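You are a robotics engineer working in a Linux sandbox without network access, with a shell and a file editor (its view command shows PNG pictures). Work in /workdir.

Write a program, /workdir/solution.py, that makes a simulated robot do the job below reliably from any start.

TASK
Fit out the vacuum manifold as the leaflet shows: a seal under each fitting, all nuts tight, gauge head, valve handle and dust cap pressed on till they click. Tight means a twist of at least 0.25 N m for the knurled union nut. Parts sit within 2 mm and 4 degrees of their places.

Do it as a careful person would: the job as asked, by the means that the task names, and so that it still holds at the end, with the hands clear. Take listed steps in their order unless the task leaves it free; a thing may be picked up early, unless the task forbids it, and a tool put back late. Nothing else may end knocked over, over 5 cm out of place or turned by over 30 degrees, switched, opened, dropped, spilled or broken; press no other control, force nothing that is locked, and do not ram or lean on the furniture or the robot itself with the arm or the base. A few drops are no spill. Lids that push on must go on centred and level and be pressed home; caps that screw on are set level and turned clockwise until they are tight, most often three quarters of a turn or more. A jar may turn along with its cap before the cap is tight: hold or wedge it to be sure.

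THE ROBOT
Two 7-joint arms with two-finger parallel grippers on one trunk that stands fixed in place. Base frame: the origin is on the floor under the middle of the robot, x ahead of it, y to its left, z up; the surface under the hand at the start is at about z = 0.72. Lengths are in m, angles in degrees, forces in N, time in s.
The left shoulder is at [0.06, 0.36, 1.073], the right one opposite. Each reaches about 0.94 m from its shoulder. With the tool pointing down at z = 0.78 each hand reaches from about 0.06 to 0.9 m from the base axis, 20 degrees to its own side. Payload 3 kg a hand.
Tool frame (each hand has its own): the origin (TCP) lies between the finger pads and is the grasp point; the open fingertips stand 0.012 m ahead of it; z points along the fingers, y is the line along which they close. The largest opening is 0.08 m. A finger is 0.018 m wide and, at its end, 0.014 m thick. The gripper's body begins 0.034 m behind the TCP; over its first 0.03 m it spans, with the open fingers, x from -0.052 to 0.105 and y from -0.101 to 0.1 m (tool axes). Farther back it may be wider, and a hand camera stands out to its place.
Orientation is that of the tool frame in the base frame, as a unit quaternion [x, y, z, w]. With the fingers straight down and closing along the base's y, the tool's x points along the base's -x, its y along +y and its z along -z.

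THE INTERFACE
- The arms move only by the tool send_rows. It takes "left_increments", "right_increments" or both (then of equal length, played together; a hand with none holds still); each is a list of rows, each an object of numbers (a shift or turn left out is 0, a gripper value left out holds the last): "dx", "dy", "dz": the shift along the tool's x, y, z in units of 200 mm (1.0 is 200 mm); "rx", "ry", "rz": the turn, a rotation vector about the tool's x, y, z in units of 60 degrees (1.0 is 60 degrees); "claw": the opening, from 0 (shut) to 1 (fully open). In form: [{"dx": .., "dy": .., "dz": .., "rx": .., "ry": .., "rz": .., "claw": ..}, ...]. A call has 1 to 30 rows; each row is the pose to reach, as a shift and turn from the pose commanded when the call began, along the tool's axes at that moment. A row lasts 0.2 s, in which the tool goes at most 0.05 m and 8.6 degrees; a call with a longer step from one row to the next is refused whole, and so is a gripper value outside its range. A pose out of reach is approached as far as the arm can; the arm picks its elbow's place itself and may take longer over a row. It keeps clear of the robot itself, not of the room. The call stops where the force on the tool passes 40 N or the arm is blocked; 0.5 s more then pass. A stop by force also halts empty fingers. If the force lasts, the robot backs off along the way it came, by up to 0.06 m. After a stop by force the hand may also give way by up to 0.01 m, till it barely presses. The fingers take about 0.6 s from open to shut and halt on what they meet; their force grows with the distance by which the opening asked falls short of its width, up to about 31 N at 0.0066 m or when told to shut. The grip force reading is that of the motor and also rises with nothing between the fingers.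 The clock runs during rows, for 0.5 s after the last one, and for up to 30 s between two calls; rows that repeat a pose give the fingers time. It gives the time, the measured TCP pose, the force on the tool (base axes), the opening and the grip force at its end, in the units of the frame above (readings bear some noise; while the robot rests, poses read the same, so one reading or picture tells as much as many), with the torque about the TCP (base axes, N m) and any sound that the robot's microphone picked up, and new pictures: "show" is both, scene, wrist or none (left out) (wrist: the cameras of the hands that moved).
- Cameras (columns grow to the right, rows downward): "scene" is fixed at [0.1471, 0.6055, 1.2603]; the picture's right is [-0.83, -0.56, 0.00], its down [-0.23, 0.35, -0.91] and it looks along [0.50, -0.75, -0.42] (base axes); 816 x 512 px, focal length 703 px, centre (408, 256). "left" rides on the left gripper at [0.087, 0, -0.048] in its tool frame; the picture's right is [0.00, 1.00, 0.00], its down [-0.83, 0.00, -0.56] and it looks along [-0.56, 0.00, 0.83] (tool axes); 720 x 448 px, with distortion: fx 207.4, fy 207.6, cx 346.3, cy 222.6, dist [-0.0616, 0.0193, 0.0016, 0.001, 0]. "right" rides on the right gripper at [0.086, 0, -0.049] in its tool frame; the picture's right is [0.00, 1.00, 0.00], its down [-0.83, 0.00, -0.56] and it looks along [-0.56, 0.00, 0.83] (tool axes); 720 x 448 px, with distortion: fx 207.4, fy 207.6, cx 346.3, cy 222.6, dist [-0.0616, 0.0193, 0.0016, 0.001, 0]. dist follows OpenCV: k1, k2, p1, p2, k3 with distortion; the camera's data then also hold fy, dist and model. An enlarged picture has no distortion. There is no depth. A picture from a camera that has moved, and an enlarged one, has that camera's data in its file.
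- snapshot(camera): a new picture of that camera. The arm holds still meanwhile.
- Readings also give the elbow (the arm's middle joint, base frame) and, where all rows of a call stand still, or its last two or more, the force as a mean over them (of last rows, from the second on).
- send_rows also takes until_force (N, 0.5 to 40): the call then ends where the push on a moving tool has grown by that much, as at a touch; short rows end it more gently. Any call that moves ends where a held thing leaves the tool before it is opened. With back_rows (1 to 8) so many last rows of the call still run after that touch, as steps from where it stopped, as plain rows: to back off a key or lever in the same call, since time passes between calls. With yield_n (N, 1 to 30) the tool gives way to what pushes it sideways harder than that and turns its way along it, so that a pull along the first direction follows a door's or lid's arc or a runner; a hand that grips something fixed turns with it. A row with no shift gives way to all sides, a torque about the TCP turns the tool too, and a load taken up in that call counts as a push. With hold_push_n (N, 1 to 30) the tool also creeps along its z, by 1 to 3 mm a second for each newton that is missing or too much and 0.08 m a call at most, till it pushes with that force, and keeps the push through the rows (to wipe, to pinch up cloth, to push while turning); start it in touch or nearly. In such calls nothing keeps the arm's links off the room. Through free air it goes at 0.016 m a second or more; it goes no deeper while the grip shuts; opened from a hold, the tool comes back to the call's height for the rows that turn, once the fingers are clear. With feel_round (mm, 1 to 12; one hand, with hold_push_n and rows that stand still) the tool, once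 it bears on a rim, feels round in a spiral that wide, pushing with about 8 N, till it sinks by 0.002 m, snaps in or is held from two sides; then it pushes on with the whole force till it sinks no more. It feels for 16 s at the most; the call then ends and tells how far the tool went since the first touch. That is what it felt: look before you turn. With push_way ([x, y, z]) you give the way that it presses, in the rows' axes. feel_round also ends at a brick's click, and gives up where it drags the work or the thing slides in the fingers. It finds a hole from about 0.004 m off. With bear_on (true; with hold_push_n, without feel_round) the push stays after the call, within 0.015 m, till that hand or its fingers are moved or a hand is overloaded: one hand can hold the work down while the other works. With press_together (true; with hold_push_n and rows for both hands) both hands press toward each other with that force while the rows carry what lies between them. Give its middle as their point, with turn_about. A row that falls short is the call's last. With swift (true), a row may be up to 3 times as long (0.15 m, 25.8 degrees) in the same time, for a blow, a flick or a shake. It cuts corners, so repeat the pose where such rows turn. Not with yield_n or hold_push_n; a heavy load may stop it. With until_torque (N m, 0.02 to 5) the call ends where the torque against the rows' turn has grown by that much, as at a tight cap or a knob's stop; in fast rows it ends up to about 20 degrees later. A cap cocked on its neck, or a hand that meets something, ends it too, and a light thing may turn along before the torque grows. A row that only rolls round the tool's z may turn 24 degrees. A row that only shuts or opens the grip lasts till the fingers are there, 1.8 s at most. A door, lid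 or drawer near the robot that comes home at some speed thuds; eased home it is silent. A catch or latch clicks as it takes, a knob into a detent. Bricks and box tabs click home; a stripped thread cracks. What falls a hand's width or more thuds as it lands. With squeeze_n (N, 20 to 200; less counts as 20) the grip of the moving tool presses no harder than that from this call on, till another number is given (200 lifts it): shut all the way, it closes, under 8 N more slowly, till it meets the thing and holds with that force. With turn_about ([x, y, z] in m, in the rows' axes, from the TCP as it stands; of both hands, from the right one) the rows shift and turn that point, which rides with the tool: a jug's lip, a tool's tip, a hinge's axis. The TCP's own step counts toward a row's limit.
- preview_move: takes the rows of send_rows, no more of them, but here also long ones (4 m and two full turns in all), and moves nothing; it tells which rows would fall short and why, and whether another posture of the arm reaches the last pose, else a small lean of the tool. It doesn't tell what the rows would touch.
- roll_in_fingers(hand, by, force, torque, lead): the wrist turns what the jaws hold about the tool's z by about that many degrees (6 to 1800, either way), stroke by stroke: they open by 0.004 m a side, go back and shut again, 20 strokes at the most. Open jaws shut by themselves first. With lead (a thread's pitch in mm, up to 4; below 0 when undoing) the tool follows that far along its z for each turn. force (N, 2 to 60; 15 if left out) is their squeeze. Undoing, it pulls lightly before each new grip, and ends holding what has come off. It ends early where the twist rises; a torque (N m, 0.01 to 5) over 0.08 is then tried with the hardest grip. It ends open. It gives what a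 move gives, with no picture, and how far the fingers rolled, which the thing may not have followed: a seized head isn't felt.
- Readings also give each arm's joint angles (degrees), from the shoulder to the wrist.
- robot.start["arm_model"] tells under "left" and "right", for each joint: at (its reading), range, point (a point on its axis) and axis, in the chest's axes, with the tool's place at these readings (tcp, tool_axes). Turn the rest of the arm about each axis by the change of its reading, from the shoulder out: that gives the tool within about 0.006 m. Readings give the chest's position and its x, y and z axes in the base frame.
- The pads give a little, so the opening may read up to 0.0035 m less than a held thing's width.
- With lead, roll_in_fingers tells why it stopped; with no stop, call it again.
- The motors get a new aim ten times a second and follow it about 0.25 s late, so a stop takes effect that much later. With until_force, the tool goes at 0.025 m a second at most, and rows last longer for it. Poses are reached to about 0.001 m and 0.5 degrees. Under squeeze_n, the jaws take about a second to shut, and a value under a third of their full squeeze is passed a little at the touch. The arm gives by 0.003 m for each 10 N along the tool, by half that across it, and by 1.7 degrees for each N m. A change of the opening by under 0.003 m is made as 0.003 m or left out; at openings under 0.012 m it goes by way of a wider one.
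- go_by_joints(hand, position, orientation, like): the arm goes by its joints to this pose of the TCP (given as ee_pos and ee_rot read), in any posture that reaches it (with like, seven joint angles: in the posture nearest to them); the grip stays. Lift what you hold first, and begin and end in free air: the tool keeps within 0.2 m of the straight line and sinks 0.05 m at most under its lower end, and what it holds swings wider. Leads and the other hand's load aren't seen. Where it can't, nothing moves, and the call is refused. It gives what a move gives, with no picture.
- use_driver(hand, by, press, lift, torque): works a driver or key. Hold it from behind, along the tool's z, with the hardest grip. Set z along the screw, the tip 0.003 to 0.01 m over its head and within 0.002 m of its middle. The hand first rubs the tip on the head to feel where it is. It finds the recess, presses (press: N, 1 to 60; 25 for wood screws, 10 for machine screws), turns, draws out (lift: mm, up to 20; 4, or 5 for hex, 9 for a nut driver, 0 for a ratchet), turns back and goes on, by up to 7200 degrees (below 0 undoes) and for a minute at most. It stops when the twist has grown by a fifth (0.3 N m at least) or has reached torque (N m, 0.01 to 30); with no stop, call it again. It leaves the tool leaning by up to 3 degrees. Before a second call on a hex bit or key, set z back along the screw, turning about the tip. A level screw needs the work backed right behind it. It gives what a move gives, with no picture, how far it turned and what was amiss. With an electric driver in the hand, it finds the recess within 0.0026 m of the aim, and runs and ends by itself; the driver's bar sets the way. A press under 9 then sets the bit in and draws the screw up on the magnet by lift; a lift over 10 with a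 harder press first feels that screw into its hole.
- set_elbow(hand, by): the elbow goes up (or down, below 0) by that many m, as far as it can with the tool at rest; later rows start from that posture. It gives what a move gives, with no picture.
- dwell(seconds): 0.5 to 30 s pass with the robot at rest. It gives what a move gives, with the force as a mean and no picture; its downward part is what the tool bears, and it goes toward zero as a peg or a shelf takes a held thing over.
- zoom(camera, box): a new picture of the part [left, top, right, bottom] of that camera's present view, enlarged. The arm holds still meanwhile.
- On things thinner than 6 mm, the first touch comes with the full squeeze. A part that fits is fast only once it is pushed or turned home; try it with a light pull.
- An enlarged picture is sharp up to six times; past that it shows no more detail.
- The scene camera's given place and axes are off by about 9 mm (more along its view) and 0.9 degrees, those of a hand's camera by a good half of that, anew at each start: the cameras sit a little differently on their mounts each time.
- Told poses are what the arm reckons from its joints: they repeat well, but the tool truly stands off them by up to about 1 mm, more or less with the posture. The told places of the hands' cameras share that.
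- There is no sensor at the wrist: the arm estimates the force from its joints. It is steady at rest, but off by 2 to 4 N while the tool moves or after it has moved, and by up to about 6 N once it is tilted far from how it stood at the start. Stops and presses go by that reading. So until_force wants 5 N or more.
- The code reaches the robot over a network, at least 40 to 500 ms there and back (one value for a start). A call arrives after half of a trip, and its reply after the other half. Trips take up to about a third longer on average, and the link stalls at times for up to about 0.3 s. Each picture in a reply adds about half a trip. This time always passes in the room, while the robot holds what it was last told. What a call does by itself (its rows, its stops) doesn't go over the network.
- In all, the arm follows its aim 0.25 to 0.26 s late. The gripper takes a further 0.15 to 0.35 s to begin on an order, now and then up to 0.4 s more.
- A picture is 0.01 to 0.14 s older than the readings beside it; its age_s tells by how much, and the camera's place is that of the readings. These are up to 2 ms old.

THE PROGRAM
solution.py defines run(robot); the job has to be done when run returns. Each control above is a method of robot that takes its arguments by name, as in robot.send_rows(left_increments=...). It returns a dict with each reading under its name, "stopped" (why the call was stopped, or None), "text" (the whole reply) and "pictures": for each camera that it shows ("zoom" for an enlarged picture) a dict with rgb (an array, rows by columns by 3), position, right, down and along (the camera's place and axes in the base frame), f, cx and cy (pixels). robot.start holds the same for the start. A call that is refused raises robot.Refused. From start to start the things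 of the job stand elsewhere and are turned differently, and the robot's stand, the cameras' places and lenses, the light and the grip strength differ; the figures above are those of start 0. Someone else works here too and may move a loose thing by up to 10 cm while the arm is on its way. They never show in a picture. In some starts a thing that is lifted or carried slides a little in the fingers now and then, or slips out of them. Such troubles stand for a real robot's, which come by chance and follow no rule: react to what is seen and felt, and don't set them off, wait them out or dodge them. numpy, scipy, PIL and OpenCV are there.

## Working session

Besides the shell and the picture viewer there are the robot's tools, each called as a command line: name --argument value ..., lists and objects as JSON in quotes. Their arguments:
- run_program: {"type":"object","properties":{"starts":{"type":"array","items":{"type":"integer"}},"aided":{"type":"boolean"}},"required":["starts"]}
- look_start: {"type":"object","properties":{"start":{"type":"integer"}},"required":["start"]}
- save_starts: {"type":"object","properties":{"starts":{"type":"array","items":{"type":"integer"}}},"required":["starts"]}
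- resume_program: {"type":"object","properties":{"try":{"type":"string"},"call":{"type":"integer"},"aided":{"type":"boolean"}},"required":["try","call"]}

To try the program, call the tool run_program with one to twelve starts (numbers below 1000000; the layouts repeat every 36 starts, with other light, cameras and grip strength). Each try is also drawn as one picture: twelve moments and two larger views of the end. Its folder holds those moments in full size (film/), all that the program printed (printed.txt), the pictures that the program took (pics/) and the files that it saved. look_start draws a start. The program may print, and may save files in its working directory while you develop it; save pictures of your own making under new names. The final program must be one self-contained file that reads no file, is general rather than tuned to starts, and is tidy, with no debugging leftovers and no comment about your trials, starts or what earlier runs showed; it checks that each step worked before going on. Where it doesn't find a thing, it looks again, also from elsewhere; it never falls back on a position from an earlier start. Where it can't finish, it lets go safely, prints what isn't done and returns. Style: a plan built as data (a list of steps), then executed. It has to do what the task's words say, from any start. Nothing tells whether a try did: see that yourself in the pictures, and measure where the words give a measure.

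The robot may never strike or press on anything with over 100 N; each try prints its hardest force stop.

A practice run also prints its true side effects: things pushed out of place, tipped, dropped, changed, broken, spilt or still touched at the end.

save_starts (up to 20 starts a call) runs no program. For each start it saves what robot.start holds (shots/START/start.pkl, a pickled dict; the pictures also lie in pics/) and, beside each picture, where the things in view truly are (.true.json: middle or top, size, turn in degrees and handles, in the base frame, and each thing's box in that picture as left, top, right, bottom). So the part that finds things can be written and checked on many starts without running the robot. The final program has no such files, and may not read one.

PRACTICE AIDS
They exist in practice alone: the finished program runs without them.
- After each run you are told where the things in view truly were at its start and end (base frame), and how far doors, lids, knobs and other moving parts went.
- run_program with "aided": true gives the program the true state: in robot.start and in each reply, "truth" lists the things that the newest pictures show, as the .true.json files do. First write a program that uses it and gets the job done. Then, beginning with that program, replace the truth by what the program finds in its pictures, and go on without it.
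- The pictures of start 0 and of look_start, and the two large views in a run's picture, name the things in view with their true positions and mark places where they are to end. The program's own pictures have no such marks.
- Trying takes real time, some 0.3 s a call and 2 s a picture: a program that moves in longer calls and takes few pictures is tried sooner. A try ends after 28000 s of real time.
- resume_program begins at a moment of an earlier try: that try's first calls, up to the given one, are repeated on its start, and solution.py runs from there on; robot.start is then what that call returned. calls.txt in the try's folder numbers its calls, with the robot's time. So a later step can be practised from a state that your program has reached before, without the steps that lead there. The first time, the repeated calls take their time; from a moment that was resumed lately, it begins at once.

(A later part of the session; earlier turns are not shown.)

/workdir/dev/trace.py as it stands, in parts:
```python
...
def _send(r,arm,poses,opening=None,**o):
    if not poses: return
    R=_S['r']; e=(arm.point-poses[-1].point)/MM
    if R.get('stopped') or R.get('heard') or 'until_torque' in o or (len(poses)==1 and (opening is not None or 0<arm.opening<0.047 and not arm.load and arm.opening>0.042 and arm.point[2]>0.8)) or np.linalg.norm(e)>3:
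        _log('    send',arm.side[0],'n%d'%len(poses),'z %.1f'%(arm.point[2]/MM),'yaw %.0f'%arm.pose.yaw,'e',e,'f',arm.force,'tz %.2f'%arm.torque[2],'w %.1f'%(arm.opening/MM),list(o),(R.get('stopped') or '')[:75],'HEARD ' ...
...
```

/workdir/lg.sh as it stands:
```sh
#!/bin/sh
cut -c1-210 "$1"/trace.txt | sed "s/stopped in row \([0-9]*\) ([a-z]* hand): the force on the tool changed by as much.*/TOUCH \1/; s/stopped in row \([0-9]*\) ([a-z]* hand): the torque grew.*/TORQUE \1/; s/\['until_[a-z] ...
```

```bash
cd /workdir && sed -i "s/^    R=_S\['r'\]; e=/    if not poses: return\n    R=_S['r']; e=/" dev/trace.py && ./lg.sh runs/019_start8 | head -60 | cut -c1-200 | grep -v "send . n1 "; echo; ./lg.sh runs/019_start19 | awk '/STEP set the vent/{f=1} f{print}' | head -32 | cut -c1-200
```

```text
 0.0 STEP find the manifold and the parts call 0
 65.3 survey [825.7 -32.1 796. 824.6 -266.1 796. ] [([-1.4, 2.4, 6.9, 1.8, 1.1, 0.8]), ([-1.6, -3.7, -10.2, -3.6, 1.9, 2.7])] missing cpu 25
 65.3 STEP clear the way call 37
 65.3 STEP set the seal on port GAUGE call 37
 100.0 recheck #18 []
 100.0 carry seal [828.7 236.1 720. ] ax [0. 0. 1.] l y-90 l-10 c1.2 > ASIDE l y0 l-10 c1.9 held [-3. 0. 9.] call 41
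 105.8 inspect #19 ['0.70', '0.71'] None err [-0.3 1.6 0. ] tilt 0
 105.8 Trying to set the seal on port GAUGE: the seal is not where it was.
 105.8 STEP set the seal on port GAUGE call 43
 110.5 recheck #20 []
 110.5 recognised [('seal', ([828.5, 236.2, 720. ]), ([0., 0., 1.]), '0.62', 'err [0.5 2.2 0. ] tilt 0')]
 110.5 searched; missing pic 20
 113.3 recheck #21 []
 113.3 carry seal [828.5 236.2 720. ] ax [0. 0. 1.] l y-90 l-10 c1.2 > ASIDE l y0 l-10 c1.9 held [-3. 0. 9.] call 49
 118.9 inspect #22 ['0.71', '0.72'] None err [-0.4 2. 0. ] tilt 0
 118.9 Trying to set the seal on port GAUGE: the seal is not where it was.
 118.9 STEP set the seal on port GAUGE call 51
 123.6 recheck #23 []
 123.6 recognised [('seal', ([1037.5, 553.9, 720. ]), ([0., 0., 1.]), '0.36', 'err [209.5 319.9 0. ] tilt 0')]
 123.6 searched; missing pic 23
 127.4 recheck #24 ['0.15/1.0'] [('seal', ([1037.5, 553.9, 720. ]), 'err [209.5 319.9 0. ] tilt 0')]
 127.4 recognised [('seal', ([1181.8, 571.7, 720. ]), ([0., 0., 1.]), '0.48', 'err [353.8 337.7 0. ] tilt 0')]
 127.4 searched; missing pic 24
 127.4 carry seal [1181.8 571.7 720. ] ax [0. 0. 1.] NONE call 56
 139.8 recheck #25 []
 139.8 carry seal [896.9 -109.1 720. ] ax [0. 0. 1.] NONE call 59
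 144.1 recheck #26 []
 144.1 carry seal [736.1 -216.5 720. ] ax [0. 0. 1.] r y20 l0 c0.1 > ASIDE r y0 l0 c1.5 held [0. 0. 9.] call 62
 148.7 inspect #27 ['0.61', '0.67'] (([735.3, -216.8, 720. ]), 0) err [0.3 1.2 0. ] tilt 0
 159.5 send r n16 z 735.6 yaw 0 e [-0.3 -0.5 6.6] f [1. -0.3 0.3] tz 0.08 w 27.6 TOUCH 15
 161.5 STEP set the seal on port GAUGE call 72
 171.0 recheck #28 ['0.35/1.0'] 
 171.0 carry seal [1181.8 571.7 720. ] ax [0. 0. 1.] NONE call 76
 182.5 recheck #29 []
 182.5 carry seal [896.9 -109.1 720. ] ax [0. 0. 1.] NONE call 79
 187.7 recheck #30 []
 187.7 carry seal [585. -175. 720.] ax [0. 0. 1.] r y0 l10 c0.5 > r y20 l10 c1.1 held [3. 0. 9.] call 82
 192.8 inspect #31 ['0.54', '0.63'] (([584. , -174.1, 720. ]), 0) err [-0. 0.9 0. ] tilt 0
 203.6 load #32 0.47 sh 0.89 moved [-0.4 1.4 0.7] turn 0.1 err [0.2 1.3 -0.6] tilt 1
 203.6 pile #33 0.54 sh 0.91 [-0.8 0.1 0. ] seat z 808.0
 209.8 send r n5 z 809.7 yaw 20 e [0.5 0.3 5.7] f [0.2 -0.2 -0.8] tz 0.06 w 27.6 TOUCH 5
 211.8 confirm #34 0.64 sh 0.97 [-0.3 0.6 -0.2] tilt 0.3 err [0.4 1.5 -0.2] tilt 0
 211.8 STEP set the seal on port VENT call 103
 222.0 recheck #35 ['0.36/1.0'] 
 222.0 carry seal [1181.8 571.7 720. ] ax [0. 0. 1.] NONE call 106
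 233.7 recheck #36 []
 233.7 carry seal [896.9 -109.1 720. ] ax [0. 0. 1.] NONE call 109
 239.1 recheck #37 []
 239.1 carry seal [600.3 -290.7 720. ] ax [0. 0. 1.] r y0 l5 c0.2 > r y10 l5 c0.3 held [0. 0. 9.] call 112
 242.8 inspect #38 ['0.51', '0.66'] (([600.2, -291.3, 719.4]), 0) err [-0.5 0.7 0. ] tilt 0
 253.0 load #39 0.42 sh 0.88 moved [-0.8 0.5 0.5] turn 0.6 err [1.6 0.8 -0.9] tilt 2
 253.0 pile #40 0.56 sh 0.89 [-0.1 -0.2 0. ] seat z 807.2
 259.0 send r n5 z 809.2 yaw 10 e [0.7 0. 6. ] f [-1.5 -1.5 -0.4] tz -0.02 w 27.6 TOUCH 5
 261.0 confirm #41 0.68 sh 0.99 [0.2 0.3 0.1] tilt 0.3 err [0.5 1.1 0.1] tilt 0

 267.4 STEP set the vent valve on port VENT call 166
 277.5 recheck #47 []
 277.5 carry vent valve [629.8 -610. 720. ] ax [0. 0. 1.] r y80 l0 c1.6 > r y0 l-0 c0.0 held [0. 0. 2.] call 171
 286.6 inspect #48 ['0.59', '0.64'] (([629.8, -608.8, 720. ]), 0) err [-1.2 -1.8 0. ] tilt 0
 292.3 send r n1 z 745.9 yaw 80 e [-0.3 -0.1 -0.1] f [-0.3 2.1 0.7] tz -0.06 w 18.6 
 294.4 send r n3 z 815.5 yaw 80 e [0.4 0.4 -0.5] f [-0.4 0.1 1.4] tz -0.09 w 0.0 stopped in row 3 (right hand): the held thing left the tool; the commanded 
 294.4 Trying to set the vent valve on port VENT: the vent valve slipped out of the right hand.
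 294.4 STEP set the vent valve on port VENT call 179
 297.8 recheck #49 ['0.31/1.0'] 
 297.8 recognised [('vent valve', ([561.4, -676.6, 720. ]), ([0., 0., 1.]), '0.33', 'err [-1.6 -8.6 13. ] tilt 104')]
 297.8 searched; missing pic 49
 300.6 recheck #50 ['0.25/1.0'] 
 300.6 carry vent valve [561.4 -676.6 720. ] ax [0. 0. 1.] r y40 l0 c0.5 > r y0 l-0 c0.0 held [-3. 0. 12.] call 184
 305.3 inspect #51 ['0.14', '0.16'] None err [7.4 1. 13. ] tilt 104
 305.3 Trying to set the vent valve on port VENT: the vent valve is not where it was.
 305.3 STEP set the vent valve on port VENT call 186
 309.3 recheck #52 []
 309.3 recognised 
 321.5 recheck #53 []
 321.5 recognised 
 360.8 recheck #62 ['0.34/1.0', '0.35/1.0', '0.26/1.0', '0.31/1.0'] 
 360.8 recognised [('vent valve', ([576.8, -686.6, 734.8]), ([-0.7, 0.7, 0.3]), '0.31', 'err [-2.3 -2. 10.3] tilt 104')]
 360.8 searched; missing pic 62
 398.8 recheck #63 ['0.21/1.0'] [('vent valve', ([576.8, -686.6, 734.8]), 'err [-2.3 -2. 10.3] tilt 104')]
 398.8 recognised [('vent valve', ([554. , -670.2, 734.8]), ([0.8, 0.6, 0.3]), '0.31', 'err [9.2 12. 10.3] tilt 104')]
 398.8 searched; missing pic 63
 398.8 carry vent valve [554. -670.2 734.8] ax [0.8 0.6 0.3] r y38 l-20 c2.4 > ASIDE r y-10 l-20 c5.3 held [-3.8 -0. 8.4] call 214
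 407.6 inspect #64 ['0.17', '0.17'] None err [10.9 3.6 10.3] tilt 104
 407.6 Trying to set the vent valve on port VENT: the vent valve is not where it was.
 407.6 STEP set the vent valve on port VENT call 216
 411.8 recheck #65 []
 411.8 recognised 
```

```bash
cd /workdir && ./lg.sh runs/019_start21 | awk '/STEP set the seal on port SPARE/{f=1} f{print}' | cut -c1-200 | grep -v -E "recheck #[0-9]+ *$|STEP" | head -90
```

```text
 212.4 recheck #36 []
 212.4 carry seal [894.3 116.4 720. ] ax [0. 0. 1.] NONE call 115
 224.5 recheck #37 ['0.39/0.9'] 
 224.5 carry sensor tube [525.4 -158. 720. ] ax [0. 0. 1.] r y0 l0 c0.0 > ASIDE r y0 l0 c1.5 held [0. 0. 3.] call 119
 233.1 inspect #38 ['0.64', '0.67'] (([525.4, -158. , 720. ]), 0) err [-0.6 -0. 0. ] tilt 0
 237.0 send r n1 z 749.8 yaw 0 e [0. 0.1 -0.2] f [-0.3 -0.4 0. ] tz -0.17 w 18.3 
 244.2 send r n16 z 749.7 yaw 0 e [-0.2 0.3 5.7] f [1.5 1. -0.8] tz -0.16 w 18.3 TOUCH 16
 245.5 send r n1 z 749.7 yaw 0 e [0. 0. 0.] f [1.7 1.1 -1.4] tz -0.16 w 29.3 
 273.9 carry sensor tube [515. -140. 720.] ax [0. 0. 1.] l y-40 l36 c1.5 > l y-50 l36 c1.8 held [3.5 0. 13.9] call 132
 279.6 inspect #39 ['0.56', '0.61'] (([515.3, -139.6, 720. ]), 0) err [-0.7 0.4 0. ] tilt 0
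 283.3 send l n1 z 760.4 yaw -40 e [-0.1 -0.5 0.1] f [-0.9 -0.4 0.1] tz 0.17 w 17.9 
 291.4 load #40 0.67 sh 0.88 moved [-0.2 -0.7 -0.1] turn 0.6 err [-0.8 -0.7 0.2] tilt 0
 291.4 pile #41 0.55 sh 1.00 [0.6 -0.3 0. ] seat z 768.2
 294.9 send l n5 z 768.2 yaw -50 e [0.5 -0.6 4. ] f [-1.2 1.4 8.1] tz -0.09 w 17.9 
 295.7 send l n1 z 768.2 yaw -50 e [0.7 -0.5 3. ] f [-1.1 0.7 11.9] tz -0.17 w 17.9 
 296.4 send l n1 z 768.2 yaw -50 e [0.6 -0.4 3. ] f [-1. -0.5 15.4] tz -0.18 w 17.9 
 300.3 send l n13 z 756.9 yaw -50 e [-1.6 1.6 -8.3] f [1.2 0.6 3.6] tz -0.05 w 17.9 
 301.2 send l n1 z 775.0 yaw -50 e [-1.8 1.4 -10.2] f [-0.9 1.5 -0.8] tz -0.14 w 17.9 
 310.8 send l n1 z 757.1 yaw 0 e [-0.4 0.3 0.9] f [1.4 2.1 2.3] tz -0.13 w 28.9 
 315.8 recheck #42 ['0.01/1.0'] [('seal', ([840.8, 148. , 720. ]), 'err [-25.2 33. 0. ] tilt 0')]
 315.8 recognised [('seal', ([865.2, 114.3, 720. ]), ([0., 0., 1.]), '0.62', 'err [-0.8 -0.7 0. ] tilt 0')]
 315.8 searched; missing pic 42
 315.8 carry seal [865.2 114.3 720. ] ax [0. 0. 1.] l y-50 l28 c1.8 > ASIDE l y-10 l28 c2.7 held [6. 0. 9.] call 158
 320.8 inspect #43 ['0.54', '0.59'] (([865.9, 113.6, 720. ]), 0) err [-0.1 -1.4 0. ] tilt 0
 324.4 send l n1 z 736.8 yaw -50 e [0.5 -0. 0. ] f [0.6 1.4 -1.5] tz -0.15 w 28.9 
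 334.8 send l n16 z 737.0 yaw -10 e [0.7 -0.8 6.2] f [-0.9 2.5 0.2] tz -0.12 w 28.9 TOUCH 16
 336.0 send l n1 z 737.0 yaw -10 e [0. 0. 0.] f [-0.9 2. 0.5] tz -0.19 w 39.8 
 347.8 recheck #44 ['0.13/1.0'] [('sensor tube', ([530., 135., 720.]), 'err [19. 3. 15.] tilt 101')]
 347.8 recognised [('sensor tube', ([543.5, 287.3, 774. ]), ([0., 0., -1.]), '0.37', 'err [32.5 155.3 15. ] tilt 101')]
 347.8 searched; missing pic 44
 347.8 carry seal [495. 45. 720.] ax [0. 0. 1.] r y10 l0 c0.0 > r y0 l-0 c0.0 held [0. 0. 9.] call 174
 355.7 inspect #45 ['0.60', '0.66'] (([493.2, 43.3, 720. ]), 0) err [-1.8 -0.7 0. ] tilt 0
 359.5 send r n1 z 735.1 yaw 10 e [0.1 -0.3 0.1] f [1.2 -0.6 -1.7] tz -0.15 w 27.7 
 366.5 load #46 0.57 sh 0.87 moved [-0.5 -0.4 -0.4] turn 1.2 err [-1.7 -0.1 0.6] tilt 0
 366.5 pile #47 0.59 sh 0.74 [-0. 0.3 0. ] seat z 806.7
 372.2 send r n5 z 808.0 yaw 0 e [-0.3 -0.2 5.3] f [1.1 1.5 -2.2] tz -0.15 w 27.7 TOUCH 5
 373.5 send r n1 z 807.9 yaw 0 e [-0.1 0. -0.1] f [0.6 1.9 -2.3] tz -0.15 w 39.8 
 374.4 confirm #48 0.71 sh 1.00 [0.4 0.3 -0. ] tilt 0.2 err [-0.4 0.2 -0. ] tilt 0
 382.2 recheck #49 ['0.17/1.0'] [('sensor tube', ([543.5, 287.3, 774. ]), 'err [32.5 155.3 15. ] tilt 101')]
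 382.2 recognised [('sensor tube', ([546.1, 301.9, 774. ]), ([0., 0., -1.]), '0.40', 'err [35.1 169.9 15. ] tilt 101')]
 382.2 searched; missing pic 49
 382.2 carry sensor tube [546.1 301.9 774. ] ax [0. 0. -1.] NONE call 198
 382.2 Trying to set the sensor tube on port GAUGE: no hand gets at the sensor tube.
 411.1 recheck #50 []
 411.1 recognised [('sensor tube', ([548.4, 462.8, 774. ]), ([0., 0., -1.]), '0.35', 'err [37.4 330.8 15. ] tilt 101')]
 411.1 searched; missing pic 50
 419.7 recheck #51 ['0.28/1.0'] 
 419.7 carry sensor tube [548.4 462.8 774. ] ax [0. 0. -1.] NONE call 202
 419.7 Trying to set the sensor tube on port GAUGE: no hand gets at the sensor tube.
 434.4 recheck #52 []
 434.4 recognised [('sensor tube', ([552.1, 298.8, 720. ]), ([0., 0., 1.]), '0.34', 'err [41.1 166.8 15. ] tilt 101')]
 434.4 searched; missing pic 52
 437.5 recheck #53 ['0.20/1.0'] [('sensor tube', ([552.1, 298.8, 720. ]), 'err [41.1 166.8 15. ] tilt 101')]
 437.5 recognised [('sensor tube', ([546.8, 355. , 774. ]), ([0., 0., -1.]), '0.39', 'err [35.8 223. 15. ] tilt 101')]
 437.5 searched; missing pic 53
 437.5 carry sensor tube [546.8 355. 774. ] ax [0. 0. -1.] NONE call 206
 437.5 Trying to set the sensor tube on port GAUGE: no hand gets at the sensor tube.
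 463.2 recheck #54 []
 463.2 recognised [('sensor tube', ([645.7, 620.5, 720. ]), ([0., 0., 1.]), '0.42', 'err [134.7 488.5 15. ] tilt 101')]
 463.2 searched; missing pic 54
 467.0 recheck #55 ['0.10/1.0'] [('sensor tube', ([645.7, 620.5, 720. ]), 'err [134.7 488.5 15. ] tilt 101')]
 467.0 recognised [('sensor tube', ([638.9, 597.5, 720. ]), ([0., 0., 1.]), '0.33', 'err [127.9 465.5 15. ] tilt 101')]
 467.0 searched; missing pic 55
 467.0 preview: left hand would fall short: row 7 (row 7: joint 1 at its end (1 is at the shoulder); short by 0.02 m and 3.0 degrees; another posture of the arm reaches the last pose)
 467.0 preview: left hand would fall short: row 7 (row 7: joint 1 at its end (1 is at the shoulder); short by 0.02 m and 4.0 degrees; another posture of the arm reaches the last pose)
 467.0 preview: left hand would fall short: row 7 (row 7: joint 1 at its end (1 is at the shoulder); short by 0.02 m and 2.0 degrees; another posture of the arm reaches the last pose)
 467.0 preview: left hand would fall short: row 7 (row 7: joint 1 at its end (1 is at the shoulder); short by 0.016 m and 3.0 degrees; another posture of the arm reaches the last pose)
 467.0 preview: left hand would fall short: row 7 (row 7: joint 1 at its end (1 is at the shoulder); short by 0.02 m and 2.0 degrees; another posture of the arm reaches the last pose)
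 467.0 preview: left hand would fall short: row 7 (row 7: joint 1, 2 at its end (1 is at the shoulder); short by 0.022 m and 2.0 degrees; another posture of the arm reaches the last pose)
 467.0 preview: left hand would fall short: row 7 (row 7: joint 1 at its end (1 is at the shoulder); short by 0.018 m and 3.0 degrees; another posture of the arm reaches the last pose)
 467.0 preview: left hand would fall short: row 7 (row 7: joint 1 at its end (1 is at the shoulder); short by 0.02 m and 3.0 degrees; another posture of the arm reaches the last pose)
 467.0 preview: left hand would fall short: row 7 (row 7: joint 1, 2 at its end (1 is at the shoulder); short by 0.023 m and 5.0 degrees; another posture of the arm reaches the last pose)
 467.0 preview: left hand would fall short: row 7 (row 7: joint 1 at its end (1 is at the shoulder); short by 0.02 m and 0.0 degrees; another posture of the arm reaches the last pose)
 467.0 preview: left hand would fall short: row 7 (row 7: joint 1 at its end (1 is at the shoulder); short by 0.016 m and 1.0 degrees; another posture of the arm reaches the last pose)
 467.0 preview: left hand would fall short: row 7 (row 7: joint 1 at its end (1 is at the shoulder); short by 0.02 m and 1.0 degrees; another posture of the arm reaches the last pose)
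 467.0 preview: left hand would fall short: row 7 (row 7: joint 1 at its end (1 is at the shoulder); short by 0.02 m and 2.0 degrees; another posture of the arm reaches the last pose)
 467.0 preview: left hand would fall short: row 7 (row 7: joint 1 at its end (1 is at the shoulder); short by 0.023 m and 3.0 degrees; another posture of the arm reaches the last pose)
 467.0 preview: left hand would fall short: row 7 (row 7: joint 1 at its end (1 is at the shoulder); short by 0.018 m and 2.0 degrees; another posture of the arm reaches the last pose)
 467.0 preview: left hand would fall short: row 7 (row 7: joint 1 at its end (1 is at the shoulder); short by 0.02 m and 2.0 degrees; another posture of the arm reaches the last pose)
 467.0 preview: left hand would fall short: row 7 (row 7: joint 1, 2 at its end (1 is at the shoulder); short by 0.021 m and 3.0 degrees; another posture of the arm reaches the last pose)
 467.0 preview: left hand would fall short: row 7 (row 7: joint 1 at its end (1 is at the shoulder); short by 0.02 m and 3.0 degrees; another posture of the arm reaches the last pose)
 467.0 preview: left hand would fall short: row 7 (row 7: joint 1 at its end (1 is at the shoulder); short by 0.023 m and 2.0 degrees; another posture of the arm reaches the last pose)
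 467.0 preview: left hand would fall short: row 7 (row 7: joint 1 at its end (1 is at the shoulder); short by 0.02 m and 3.0 degrees; another posture of the arm reaches the last pose)
 467.0 preview: left hand would fall short: row 7 (row 7: joint 1 at its end (1 is at the shoulder); short by 0.023 m and 2.0 degrees; another posture of the arm reaches the last pose)
 467.0 preview: left hand would fall short: row 7 (row 7: joint 1 at its end (1 is at the shoulder); short by 0.02 m and 5.0 degrees; another posture of the arm reaches the last pose)
 467.0 preview: left hand would fall short: row 7 (row 7: joint 1 at its end (1 is at the shoulder); short by 0.018 m and 3.0 degrees; another posture of the arm reaches the last pose)
 467.0 preview: left hand would fall short: row 7 (row 7: joint 1 at its end (1 is at the shoulder); short by 0.02 m and 1.0 degrees; another posture of the arm reaches the last pose)
 467.0 carry sensor tube [638.9 597.5 720. ] ax [0. 0. 1.] NONE call 234
 467.0 Trying to set the sensor tube on port GAUGE: no hand gets at the sensor tube.
 472.6 recheck #56 []
```

```bash
cd /workdir; ls; wc -l src/*.py; cat mk.sh; cat ed.py; cat lg.sh
```

```text
__pycache__
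cal0.pkl
dev
ed.py
grid.py
lg.sh
mk.sh
mounts.pkl
pics
runs
sheet.py
shots
solution.py
src
src_018
src_old
start0
t1.py
t10.py
t11.py
t12.py
t13.py
t14.py
t15.py
t16.py
t17.py
t2.py
t3.py
t4.py
t5.py
t6.py
t7.py
t8.py
t9.py
tab.py
truth.py
v
vis.py
   74 src/a_head.py
  161 src/b_shape.py
  208 src/c_view.py
  261 src/d_bench.py
  265 src/e_arm.py
  160 src/f_choice.py
  497 src/g_job.py
 1626 total
#!/bin/sh
cd /workdir; cat src/*.py > solution.py; for f in "$@"; do cat dev/$f.py >> solution.py; done; python3 -m py_compile solution.py
def sub(f,a,b,n=1):
    s=open(f).read(); assert s.count(a)>=1,(f,a); assert n==0 or s.count(a)==n,(f,a,s.count(a)); open(f,'w').write(s.replace(a,b))
def between(f,start,end,new):
    s=open(f).read(); i=s.index(start); j=s.index(end,i+1) if end else len(s); open(f,'w').write(s[:i]+new+s[j:])
A,B,C,D,EA,F,G=['/workdir/src/'+n+'.py' for n in 'a_head b_shape c_view d_bench e_arm f_choice g_job'.split()]
#!/bin/sh
cut -c1-210 "$1"/trace.txt | sed "s/stopped in row \([0-9]*\) ([a-z]* hand): the force on the tool changed by as much.*/TOUCH \1/; s/stopped in row \([0-9]*\) ([a-z]* hand): the torque grew.*/TORQUE \1/; s/\['until_[a-z]*'\]//; s/\[\]//; s/  */ /g; s/\[ /[/g; s/array//g"
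```

```bash
cd /workdir; cat src/a_head.py src/b_shape.py
```

```text
"""Fit out the vacuum manifold: four seals, four fittings, four union nuts and three push-on tops.

Every part is a turned shape, so it is found by laying its outline on the edges in the hand cameras' pictures.
Grasps and paths are checked against a height map of the bench. The job itself is the list that plan() returns.
"""
import copy
import functools
import itertools
from collections import Counter
from dataclasses import dataclass, field, replace

import cv2
import numpy as np
from scipy.ndimage import maximum_filter1d
from scipy.optimize import least_squares
from scipy.spatial import ConvexHull, Delaunay, cKDTree
from scipy.spatial.transform import Rotation

MM = 0.001
AHEAD, LEFT, UP = np.eye(3)
TABLE = 0.72


class Trouble(Exception):
    """Something did not go as planned; the step is taken up again from what can be seen."""


class Lost(Trouble):
    """A part is no longer where it was known to be."""

    def __init__(self, text, near):
        super().__init__(text)
        self.near = np.array([*near[:2], TABLE])


def unit(v):
    v = np.asarray(v, float)
    return v / np.linalg.norm(v, axis=-1, keepdims=True)


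def spin(vector):
    """The rotation matrix of a rotation vector given in degrees."""
    return Rotation.from_rotvec(vector, degrees=True).as_matrix()


def angle_between(a, b):
    return float(np.degrees(np.arctan2(np.linalg.norm(np.cross(a, b)), np.dot(a, b))))


def across(axis):
    """Two unit vectors square to the axis and to each other."""
    u = unit(np.cross(axis, LEFT if abs(axis[1]) < 0.8 else AHEAD))
    return u, np.cross(axis, u)


def bearing(degrees):
    """The level unit vector at that angle from straight ahead."""
    a = np.radians(degrees)
    return np.stack([np.cos(a), np.sin(a), np.zeros_like(a)], axis=-1)


def apart(a, b):
    """The distance between points as seen from above."""
    return np.linalg.norm((np.asarray(a) - np.asarray(b))[..., :2], axis=-1)


def lattice(*ways):
    """All shifts made of steps along some directions; each way is (direction, reach, step)."""
    shifts = np.zeros((1, 3))
    for direction, reach, step in ways:
        count = int(round(reach / step))
        shifts = (shifts[:, None] + np.arange(-count, count + 1)[:, None] * step * np.asarray(direction, float)).reshape(-1, 3)
    return shifts


# ---------------------------------------------------------------- the parts' shapes

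RIM, LOBED = "rim", "lobed"
LOBES, LOBE_RISE = 8, 1.1 * MM
GREY = (0.08, 0.045)


class Shape:
    """A turned body. Each section is a closed line of (radius, height) in mm; a third entry marks a crisp or a lobed rim."""

    CELL = 0.1 * MM

    def __init__(self, *sections):
        self.sections = sections
        lines = [np.array([p[:2] for p in section], float) * MM for section in sections]
        self.corners = np.vstack(lines)
        self.rims = [(p[0] * MM, p[1] * MM, p[2] == LOBED) for section in sections for p in section if len(p) > 2]
        self.radius, self.height = self.corners.max(axis=0)
        self.lowest = self.corners[:, 1].min()
        self.middle = (self.height + self.lowest) / 2
        self.phase = 0.0
        solid = np.zeros((np.array([self.height - self.lowest, self.radius]) / self.CELL).astype(int) + 3, np.uint8)
        for line in lines:
            cv2.fillPoly(solid, [np.round((line - [0, self.lowest]) / self.CELL + [0, 1]).astype(np.int32)], 1)
        self.solid = cv2.erode(solid, np.ones((3, 3), np.uint8)).astype(bool)
        sides = [(a, b) for line in lines for a, b in zip(line, np.roll(line, -1, axis=0))]
        self.walls = [(a, b) for a, b in sides if b[1] - a[1] > 2.5 * MM and min(a[0], b[0]) > 0]
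        rings = np.vstack([np.linspace(a, b, int(np.linalg.norm(b - a) / MM) + 2)[1:] for a, b in sides])
        self.skin = np.vstack([r * bearing(np.linspace(0, 360, int(2 * np.pi * r / MM) + 2)) + h * UP for r, h in rings])

    def under(self, other, height):
        """This shape with another one set on it at that height."""
        return Shape(*self.sections, *([(p[0], p[1] + height / MM, *p[2:]) for p in section] for section in other.sections))

    def variants(self, count):
        """The shape at several turns of its lobes, if it has any."""
        if not any(lobed for _, _, lobed in self.rims):
            return [self]
        shapes = [copy.copy(self) for _ in range(count)]
        for k, shape in enumerate(shapes):
            shape.phase = 2 * np.pi * k / count
        return shapes

    def surface(self, base, axis):
        return base + self.skin @ np.array([*across(axis), axis])

    def lift(self, axis):
        """How high the base is when the shape rests on a level surface with this axis."""
        return float(np.max(self.corners[:, 0] * np.hypot(axis[0], axis[1]) - self.corners[:, 1] * axis[2]))

    def meets(self, other):
        """How high over the other shape's base this one's is when, 2 mm off centre, it comes down on it."""
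        under = np.where(self.solid.any(axis=0), self.solid.argmax(axis=0), 1e6)
        over = maximum_filter1d(np.where(other.solid.any(axis=0), len(other.solid) - other.solid[::-1].argmax(axis=0), -1e6), 41)
        return max(top - bottom for top, bottom in zip(over, under)) * self.CELL + other.lowest - self.lowest

    def hides(self, base, axis, points, eye):
        """Which of the points this body hides from the eye."""
        ray = unit(eye - points)
        start = points - base
        reach = np.hypot(self.radius, self.height - self.middle)
        nearest = np.sum((self.middle * axis - start) * ray, axis=1)
        first = np.maximum(nearest - reach, 0.35 * MM)
        steps = first[:, None] + np.maximum(nearest + reach - first, 0)[:, None] * np.linspace(0, 1, 48) ** 1.5
        h = (start @ axis)[:, None] + steps * (ray @ axis)[:, None]
        squared = np.sum(start ** 2, axis=1)[:, None] + 2 * steps * np.sum(start * ray, axis=1)[:, None] + steps ** 2
        r = np.sqrt(np.maximum(squared - h * h, 0))
        row = np.clip((h - self.lowest) / self.CELL + 1.5, 0, self.solid.shape[0] - 1).astype(int)
        col = np.minimum(r / self.CELL + 0.5, self.solid.shape[1] - 1).astype(int)
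        return self.solid[row, col].any(axis=1)

    def outline(self, base, axis, eye, step):
        """Points about a step apart, with their tangents, along the rims and flanks that the eye sees."""
        u, v = across(axis)
        points, tangents = [], []
        for r, h, lobed in self.rims:
            a = np.linspace(0, 2 * np.pi, max(12, int(2 * np.pi * r / step)), endpoint=False)[:, None]
            out, wave = np.cos(a) * u + np.sin(a) * v, LOBES * a + self.phase
            points.append(base + h * axis + (r + lobed * LOBE_RISE * (1 + np.cos(wave))) * out)
            tangents.append(unit(r * (np.cos(a) * v - np.sin(a) * u) - lobed * LOBE_RISE * LOBES * np.sin(wave) * out))
        rise = (eye - base) @ axis
        off = np.linalg.norm(eye - base - rise * axis) + 1e-9
        u = (eye - base - rise * axis) / off
        v = np.cross(axis, u)
        for (r0, h0), (r1, h1) in self.walls:
            cos = (r0 + (r1 - r0) / (h1 - h0) * (rise - h0)) / off
            if abs(cos) < 0.9:
                count = max(2, int((h1 - h0) / step))
                t = (np.arange(count)[:, None] + 0.5) / count
                for side in (-1, 1):
                    out = cos * u + side * np.sqrt(1 - cos * cos) * v
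                    run = (r1 - r0) * out + (h1 - h0) * axis
                    points.append(base + r0 * out + h0 * axis + t * run)
                    tangents.append(np.tile(unit(run), (count, 1)))
        points, tangents = np.vstack(points), np.vstack(tangents)
        seen = ~self.hides(base, axis, points, eye)
        return points[seen], tangents[seen]


@dataclass(eq=False)
class Kind:
    name: str
    shape: Shape
    seat: float          # mm from the port's top up to its base, once it is set on
    tint: tuple = GREY   # log(red / green) and log(blue / green), against the table's
    width: float = 19    # mm across, where the pads hold it
    holds: tuple = ()    # mm over its base at which it may be held, the best first
    lying: float = 90    # degrees that its axis leans when it lies on its side; 0 if it always falls flat
    slides: float = 0    # mm over its seat from which it slides down by itself
    sinks: float = 0     # mm that it goes down when it is made fast
    sure: float = 0.3    # the score at which a close fit is believed

    def likeness(self, tint):
        """How well a tint, paler or deeper, matches this kind's."""
        own, seen = np.subtract(self.tint, GREY), np.subtract(tint, GREY)
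        depth = np.clip(seen @ own / (own @ own + 1e-9), 0.35, 1.8)
        return float(np.exp(-np.sum((seen - depth * own) ** 2) / (0.12 + 0.15 * depth * np.linalg.norm(own)) ** 2))

    def resting_axes(self):
        """Upright, upside down, and on its side in many directions."""
        lean = np.radians(self.lying)
        return [UP, -UP, *(np.sin(lean) * bearing(np.arange(0, 360, 15.0)) + np.cos(lean) * UP)] if lean else [UP]


FLANGE = [(0, 4.5), (10.5, 4.5), (10.5, 0.8, RIM), (11.3, 0, RIM), (15, 0), (15.5, 0.5, RIM), (15.5, 6.4, RIM), (15, 7, RIM)]
PORT = Kind("port", Shape([
    (10.35, -14), (16, -14), (16, -12.5), (17, -11.75, RIM), (17, -1.4, RIM), (16.1, -0.5, RIM), (15.55, 0, RIM), (11.3, 0, RIM),
    (10.35, -1.1, RIM)]), seat=0)
SEAL = Kind("seal", Shape([
    (7.95, 0.5), (8.4, 0), (9.25, 0, RIM), (10.05, 1, RIM), (10.05, 4), (13.35, 4, RIM), (15.05, 6, RIM), (13.35, 8, RIM),
    (10.05, 8, RIM), (10.05, 11, RIM), (9.25, 12, RIM), (8.4, 12), (7.95, 11.5, RIM)]), seat=-4, width=30, holds=(6,), lying=0)
SENSOR = Kind("sensor tube", Shape(FLANGE + [
    (9.5, 7, RIM), (9.5, 39, RIM), (8.5, 40, RIM), (6, 40.5, RIM), (6, 53, RIM), (5, 54, RIM), (0, 54)]),
    seat=4, holds=(27, 21, 33, 36), lying=79.6)
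VALVE = Kind("vent valve", Shape(FLANGE + [
    (9.5, 7, RIM), (9.5, 31, RIM), (8.5, 32, RIM), (4, 32.4, RIM), (4, 47, RIM), (3, 48, RIM), (0, 48)]),
    seat=4, tint=(0.25, -0.4), holds=(23, 19, 27), lying=74.2)
BARB = Kind("hose barb", Shape(FLANGE + [
    (9.5, 7, RIM), (9.5, 23, RIM), (8.5, 24, RIM), (6.9, 24.3, RIM), (5.9, 30), (6.9, 30.3, RIM), (5.9, 36), (6.9, 36.3, RIM),
    (5.9, 42), (6.9, 42.3, RIM), (5.9, 48), (6.9, 48.3, RIM), (5.8, 54, RIM), (4.25, 54, RIM), (4.25, 44), (0, 44)]),
    seat=4, tint=(0.5, -0.21), holds=(19, 17), lying=78.5)
STUB = Kind("blanking stub", Shape(FLANGE + [
    (8.5, 7, RIM), (8.5, 16), (9.3, 16), (9.3, 33.5), (8.4, 33.5, RIM), (7.85, 34, RIM), (0, 34)]),
    seat=4, tint=(-0.25, 0.45), holds=(24, 20, 29), lying=77)
NUT = Kind("union nut", Shape([
    (18.5, 0, RIM), (21.4, 0), (22, 0.6, RIM), (22, 2), (22.7, 2), (22.7, 20.5), (22, 20.5), (22, 21.75, RIM), (20.95, 22.8, RIM),
    (11.1, 22.8, RIM), (10.15, 21.85, RIM), (10.15, 19.6, RIM), (18.5, 19)]),
    seat=-2.7, width=45.5, holds=(12, 16, 19), slides=5, sinks=5.3)
HEAD = Kind("gauge head", Shape([
    (0, 13), (6.3, 13), (6.3, 0, RIM), (18.6, 0), (19, 0.35, RIM), (19, 13.1, RIM), (18.6, 14), (19, 14.75, RIM), (19, 38.6, RIM),
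    (18, 39.8, RIM), (17.55, 40.5), (17.55, 42.15, RIM), (16.05, 43.7, RIM), (3.05, 44, RIM), (2.45, 44.8, RIM), (0, 44.8)]),
    seat=49.3, tint=(-0.19, -0.16), width=38, holds=(26, 20, 34), sinks=5.5)
HANDLE = Kind("valve handle", Shape([
    (0, 11), (4.2, 11), (4.2, 0, RIM), (9, 0, RIM), (9, 3), (15.5, 3, LOBED), (15.5, 5), (15.5, 7), (15.5, 9), (15.5, 11), (15.5, 13),
    (15.5, 13.5, LOBED), (15.4, 14, RIM), (8.5, 14, RIM), (8, 15, RIM), (0, 15)]),
    seat=42.5, width=35, holds=(8.5, 11), sinks=2, sure=0.2)
CAP = Kind("dust cap", Shape([
    (0, 16), (7, 16), (7, 0, RIM), (9.7, 0), (10.3, 0.65, RIM), (10.3, 16, RIM), (10, 17), (10.3, 18), (10.3, 18.75, RIM),
    (9.05, 20, RIM), (0, 20)]), seat=42.8, tint=(0.72, 0.02), width=20.6, holds=(11, 15), sinks=1)
STOCK = 4 * [SEAL, NUT] + [SENSOR, VALVE, BARB, STUB, HEAD, HANDLE, CAP]
```

```bash
cd /workdir; cat src/c_view.py
```

```text
# ---------------------------------------------------------------- pictures

@dataclass
class Fit:
    shape: Shape
    base: np.ndarray
    axis: np.ndarray
    score: float = 0.0  # the share of the visible outline that lies on edges
    share: float = 1.0  # the share of the outline that is visible

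    @property
    def centre(self):
        return self.base + self.shape.middle * self.axis

    def turned(self, axis):
        return Fit(self.shape, self.centre - self.shape.middle * axis, axis)

    def carried(self, origin, axes):
        """This fit, given in a frame with that origin and those axes, in the base frame."""
        return Fit(self.shape, origin + axes @ self.base, axes @ self.axis, self.score, self.share)

    def within(self, origin, axes):
        """This fit in a frame with that origin and those axes."""
        return self.carried(-origin @ axes, axes.T)

    @property
    def screen(self):
        return functools.partial(self.shape.hides, self.base, self.axis)


@dataclass
class Camera:
    mount: np.ndarray = field(default_factory=lambda: np.zeros(6))  # its shift and turn from where it is told to be
    table: np.ndarray = None                                        # the log colour that the table has in its pictures


class View:
    """An enlarged picture from a hand camera, with its edges. Screens tell which points are hidden in it."""

    def __init__(self, picture, camera, screens=(), scale=1.0):
        self.rgb = cv2.resize(picture["rgb"], None, fx=scale, fy=scale, interpolation=cv2.INTER_AREA)
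        self.camera, self.screens = camera, list(screens)
        self.f, self.centre = scale * picture["f"], scale * np.array([picture["cx"], picture["cy"]]) - 0.5
        self.told_axes = Rotation.from_matrix(np.array([picture[k] for k in ("right", "down", "along")]).T).as_matrix()
        self.told_eye = np.array(picture["position"], float)
        self.size = np.array(self.rgb.shape[1::-1])
        self.remount(camera.mount)
        self.find_edges()

    def remount(self, mount):
        """Correct the told camera pose by a shift and a turn in the camera's own axes."""
        self.eye = self.told_eye + self.told_axes @ mount[:3]
        self.axes = self.told_axes @ spin(mount[3:])

    def logs(self, blur):
        return np.log(cv2.GaussianBlur(self.rgb.astype(np.float32), (0, 0), blur) + 30)

    def find_edges(self):
        image = self.logs(0.9)
        gx = cv2.Scharr(image, -1, 1, 0, scale=1 / 32)
        gy = cv2.Scharr(image, -1, 0, 1, scale=1 / 32)
        xx, yy, xy = (gx * gx).sum(2), (gy * gy).sum(2), (gx * gy).sum(2)
        strength = np.sqrt(np.hypot(xx - yy, 2 * xy))
        angle = 0.5 * np.arctan2(2 * xy, xx - yy)
        floor = max(0.008, 2.6 * float(np.percentile(strength, 35)))
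        nx, ny = np.cos(angle), np.sin(angle)
        cols, rows = np.meshgrid(*(np.arange(n, dtype=np.float32) for n in self.size))
        ahead = cv2.remap(strength, cols + nx, rows + ny, cv2.INTER_LINEAR, borderValue=9)
        behind = cv2.remap(strength, cols - nx, rows - ny, cv2.INTER_LINEAR, borderValue=9)
        crest = (strength > floor) & (strength >= ahead) & (strength > behind)
        s, a, b = strength[crest], ahead[crest], behind[crest]
        self.normals = np.column_stack([nx[crest], ny[crest]]).astype(float)
        self.edges = np.column_stack([cols[crest], rows[crest]]) + self.normals * (0.5 * (a - b) / (2 * s - a - b))[:, None]
        self.weights = s * s / (s * s + (1.8 * floor) ** 2)
        self.tree = cKDTree(self.edges)
        self.grain = np.zeros(strength.shape + (2,), np.float32)
        self.grain[crest] = self.weights[:, None] * np.column_stack([np.cos(2 * angle[crest]), np.sin(2 * angle[crest])])
        self.blurred = (None, None)

    def project(self, points):
        local = (points - self.eye) @ self.axes
        return local[..., :2] / np.maximum(local[..., 2:], 1e-3) * self.f + self.centre

    def on_level(self, pixels, z):
        flat = (np.asarray(pixels, float) - self.centre) / self.f
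        rays = np.concatenate([flat, np.ones(flat.shape[:-1] + (1,))], axis=-1) @ self.axes.T
        return self.eye + rays * ((z - self.eye[2]) / np.minimum(rays[..., 2:], -0.05))

    def shows(self, points, margin=2):
        pixels = self.project(points)
        return np.all((pixels >= margin) & (pixels <= self.size - 1 - margin), axis=-1)

    def clear(self, points, screens=()):
        """Which points are in the picture and not hidden."""
        keep = self.shows(points)
        for screen in (*self.screens, *screens):
            keep[keep] = ~screen(points[keep], self.eye)
        return keep

    def pixel(self, point):
        """The size of a pixel at a point."""
        return max((point - self.eye) @ self.axes[:, 2], 0.02) / self.f

    def trace(self, fit, step, screens=()):
        """A part's outline where the picture can show it: points, pixels, normals, and the share that is left."""
        points, tangents = fit.shape.outline(fit.base, fit.axis, self.eye, step)
        keep = self.clear(points, screens)
        pixels = self.project(points[keep])
        run = self.project(points[keep] + 1e-5 * tangents[keep]) - pixels
        run /= np.linalg.norm(run, axis=1, keepdims=True) + 1e-12
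        return points[keep], pixels, run[:, ::-1] * [-1, 1], float(keep.mean())

    def match(self, pixels, normals, gate):
        """For each outline point, how far along its normal the nearest edge of like direction lies, and its weight."""
        far, index = self.tree.query(pixels, k=10, distance_upper_bound=gate + 1.0)
        index = np.minimum(index, len(self.edges) - 1)
        far = np.where(np.abs(np.einsum("nkc,nc->nk", self.normals[index], normals)) > 0.92, far, np.inf)
        rows, best = np.arange(len(pixels)), far.argmin(axis=1)
        chosen = index[rows, best]
        gap = np.sum((self.edges[chosen] - pixels) * normals, axis=1)
        return gap, np.isfinite(far[rows, best]) * np.clip(1 - (gap / gate) ** 2, 0, 1) ** 2 * self.weights[chosen]

    def sweep(self, fit, shifts, blur, screens=()):
        """The shift of a part at which edges of like direction, blurred by so many pixels, best cover its outline."""
        points, _, normals, share = self.trace(fit, max(1.5 * MM, 4 * self.pixel(fit.base)), screens)
        if len(points) < 12:
            return Fit(fit.shape, fit.base, fit.axis, 0.0, share)
        if self.blurred[0] != blur:
            self.blurred = blur, cv2.GaussianBlur(self.grain, (0, 0), blur) * (2.5 * blur)
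        wanted = np.column_stack([normals[:, 0] ** 2 - normals[:, 1] ** 2, 2 * normals[:, 0] * normals[:, 1]]).astype(np.float32)
        local = ((points - self.eye) @ self.axes).astype(np.float32)
        scores = []
        for chunk in np.array_split((shifts @ self.axes).astype(np.float32), len(shifts) // 1000 + 1):
            scale = np.float32(self.f) / np.maximum(local[:, 2] + chunk[:, 2:], 1e-3)
            cols, rows = ((local[:, k] + chunk[:, k:k + 1]) * scale + np.float32(self.centre[k]) for k in (0, 1))
            found = cv2.remap(self.blurred[1], cols, rows, cv2.INTER_LINEAR)
            scores.append(np.clip(found[..., 0] * wanted[:, 0] + found[..., 1] * wanted[:, 1], -0.3, 1.0).mean(axis=1))
        scores = np.concatenate(scores)
        return Fit(fit.shape, fit.base + shifts[scores.argmax()], fit.axis, float(scores.max()), share)

    def tint(self, fit, screens=()):
        """The tint of a part's visible surface."""
        points = fit.shape.surface(fit.base, fit.axis)[::13]
        points = points[self.clear(points, [fit.screen, *screens])]
        if not len(points):
            return GREY
        cols, rows = np.round(self.project(points)).astype(int).T
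        red, green, blue = np.median(np.log(self.rgb[rows, cols] + 30.0), axis=0) - self.camera.table
        return red - green, blue - green


def settle(views, fit, ways, turns=(), screens=(), gates=(3.0, 2.2, 1.6, 1.2, 1.2)):
    """Draw a part's outline onto the nearest edges. Ways and turns are the shifts and rotation vectors that it may well take."""
    ways, turns = np.reshape(ways, (-1, 3)), np.radians(np.reshape(turns, (-1, 3)))
    moved = np.zeros(len(ways) + len(turns))
    for gate in gates:
        stiffness, pull, weights, shares = np.eye(len(moved)), -moved, [], []
        for view in views:
            points, pixels, normals, share = view.trace(fit, max(0.7 * MM, 2.5 * view.pixel(fit.base)), screens)
            shares.append(share)
            if len(points) < 12:
                continue
            gap, weight = view.match(pixels, normals, gate)
            motions = [*ways, *(np.cross(turn, points - fit.centre) for turn in turns)]
            slopes = np.array([np.sum((view.project(points + 0.01 * m) - pixels) * normals, axis=1) / 0.01 for m in motions])
            stiffness, pull = stiffness + slopes * weight @ slopes.T / 1.5 ** 2, pull + slopes * weight @ gap / 1.5 ** 2
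            weights.append(weight)
        if not weights:
            return Fit(fit.shape, fit.base, fit.axis, 0.0, 0.0)
        change = np.linalg.solve(stiffness, pull)
        moved += change
        axis = spin(np.degrees(change[len(ways):] @ turns)) @ fit.axis
        fit = Fit(fit.shape, fit.centre + change[:len(ways)] @ ways - fit.shape.middle * axis, axis,
                  float(np.concatenate(weights).mean()), max(shares))
    return fit


def best(fits):
    return max(fits, key=lambda fit: fit.score * min(1.0, 0.3 + fit.share * 1.4))


def locate(view, fit, ways, turns=(), screens=()):
    """Fit a part that may have shifted by up to each of the ways, and turned by about each of the turns."""
    pixel = view.pixel(fit.centre)
    sight = unit(fit.centre - view.eye)
    reaches = np.linalg.norm(ways, axis=1)
    directions = np.array(ways) / reaches[:, None]
    seen = np.maximum(np.linalg.norm(np.cross(directions, sight), axis=1), fit.shape.radius / np.linalg.norm(fit.centre - view.eye))
    blur = max(1.5, round(float(np.max(reaches * seen)) / pixel / 24, 1))
    shifts = lattice(*zip(directions, reaches, 1.4 * blur * pixel / seen))
    axes = [spin(np.array(signs) @ np.reshape(turns, (-1, 3))) @ fit.axis for signs in itertools.product((0, -1, 1), repeat=len(turns))]
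    fit = best(view.sweep(Fit(shape, fit.base, fit.axis).turned(axis), shifts, blur, screens)
               for axis in axes for shape in fit.shape.variants(3))
    shifts = lattice(*zip(directions, np.minimum(reaches, 1.5 * blur * pixel / seen), 1.2 * pixel / seen))
    fit = best(view.sweep(Fit(shape, fit.base, fit.axis), shifts, 1.2, screens) for shape in fit.shape.variants(16))
    return settle([view], fit, ways, turns, screens)


def level(reach):
    return [reach * AHEAD, reach * LEFT]


def facing(view, point, reach, depth):
    """Ways across and along the line of sight."""
    sight = unit(point - view.eye)
    return [reach * way for way in across(sight)] + [depth * sight]
```

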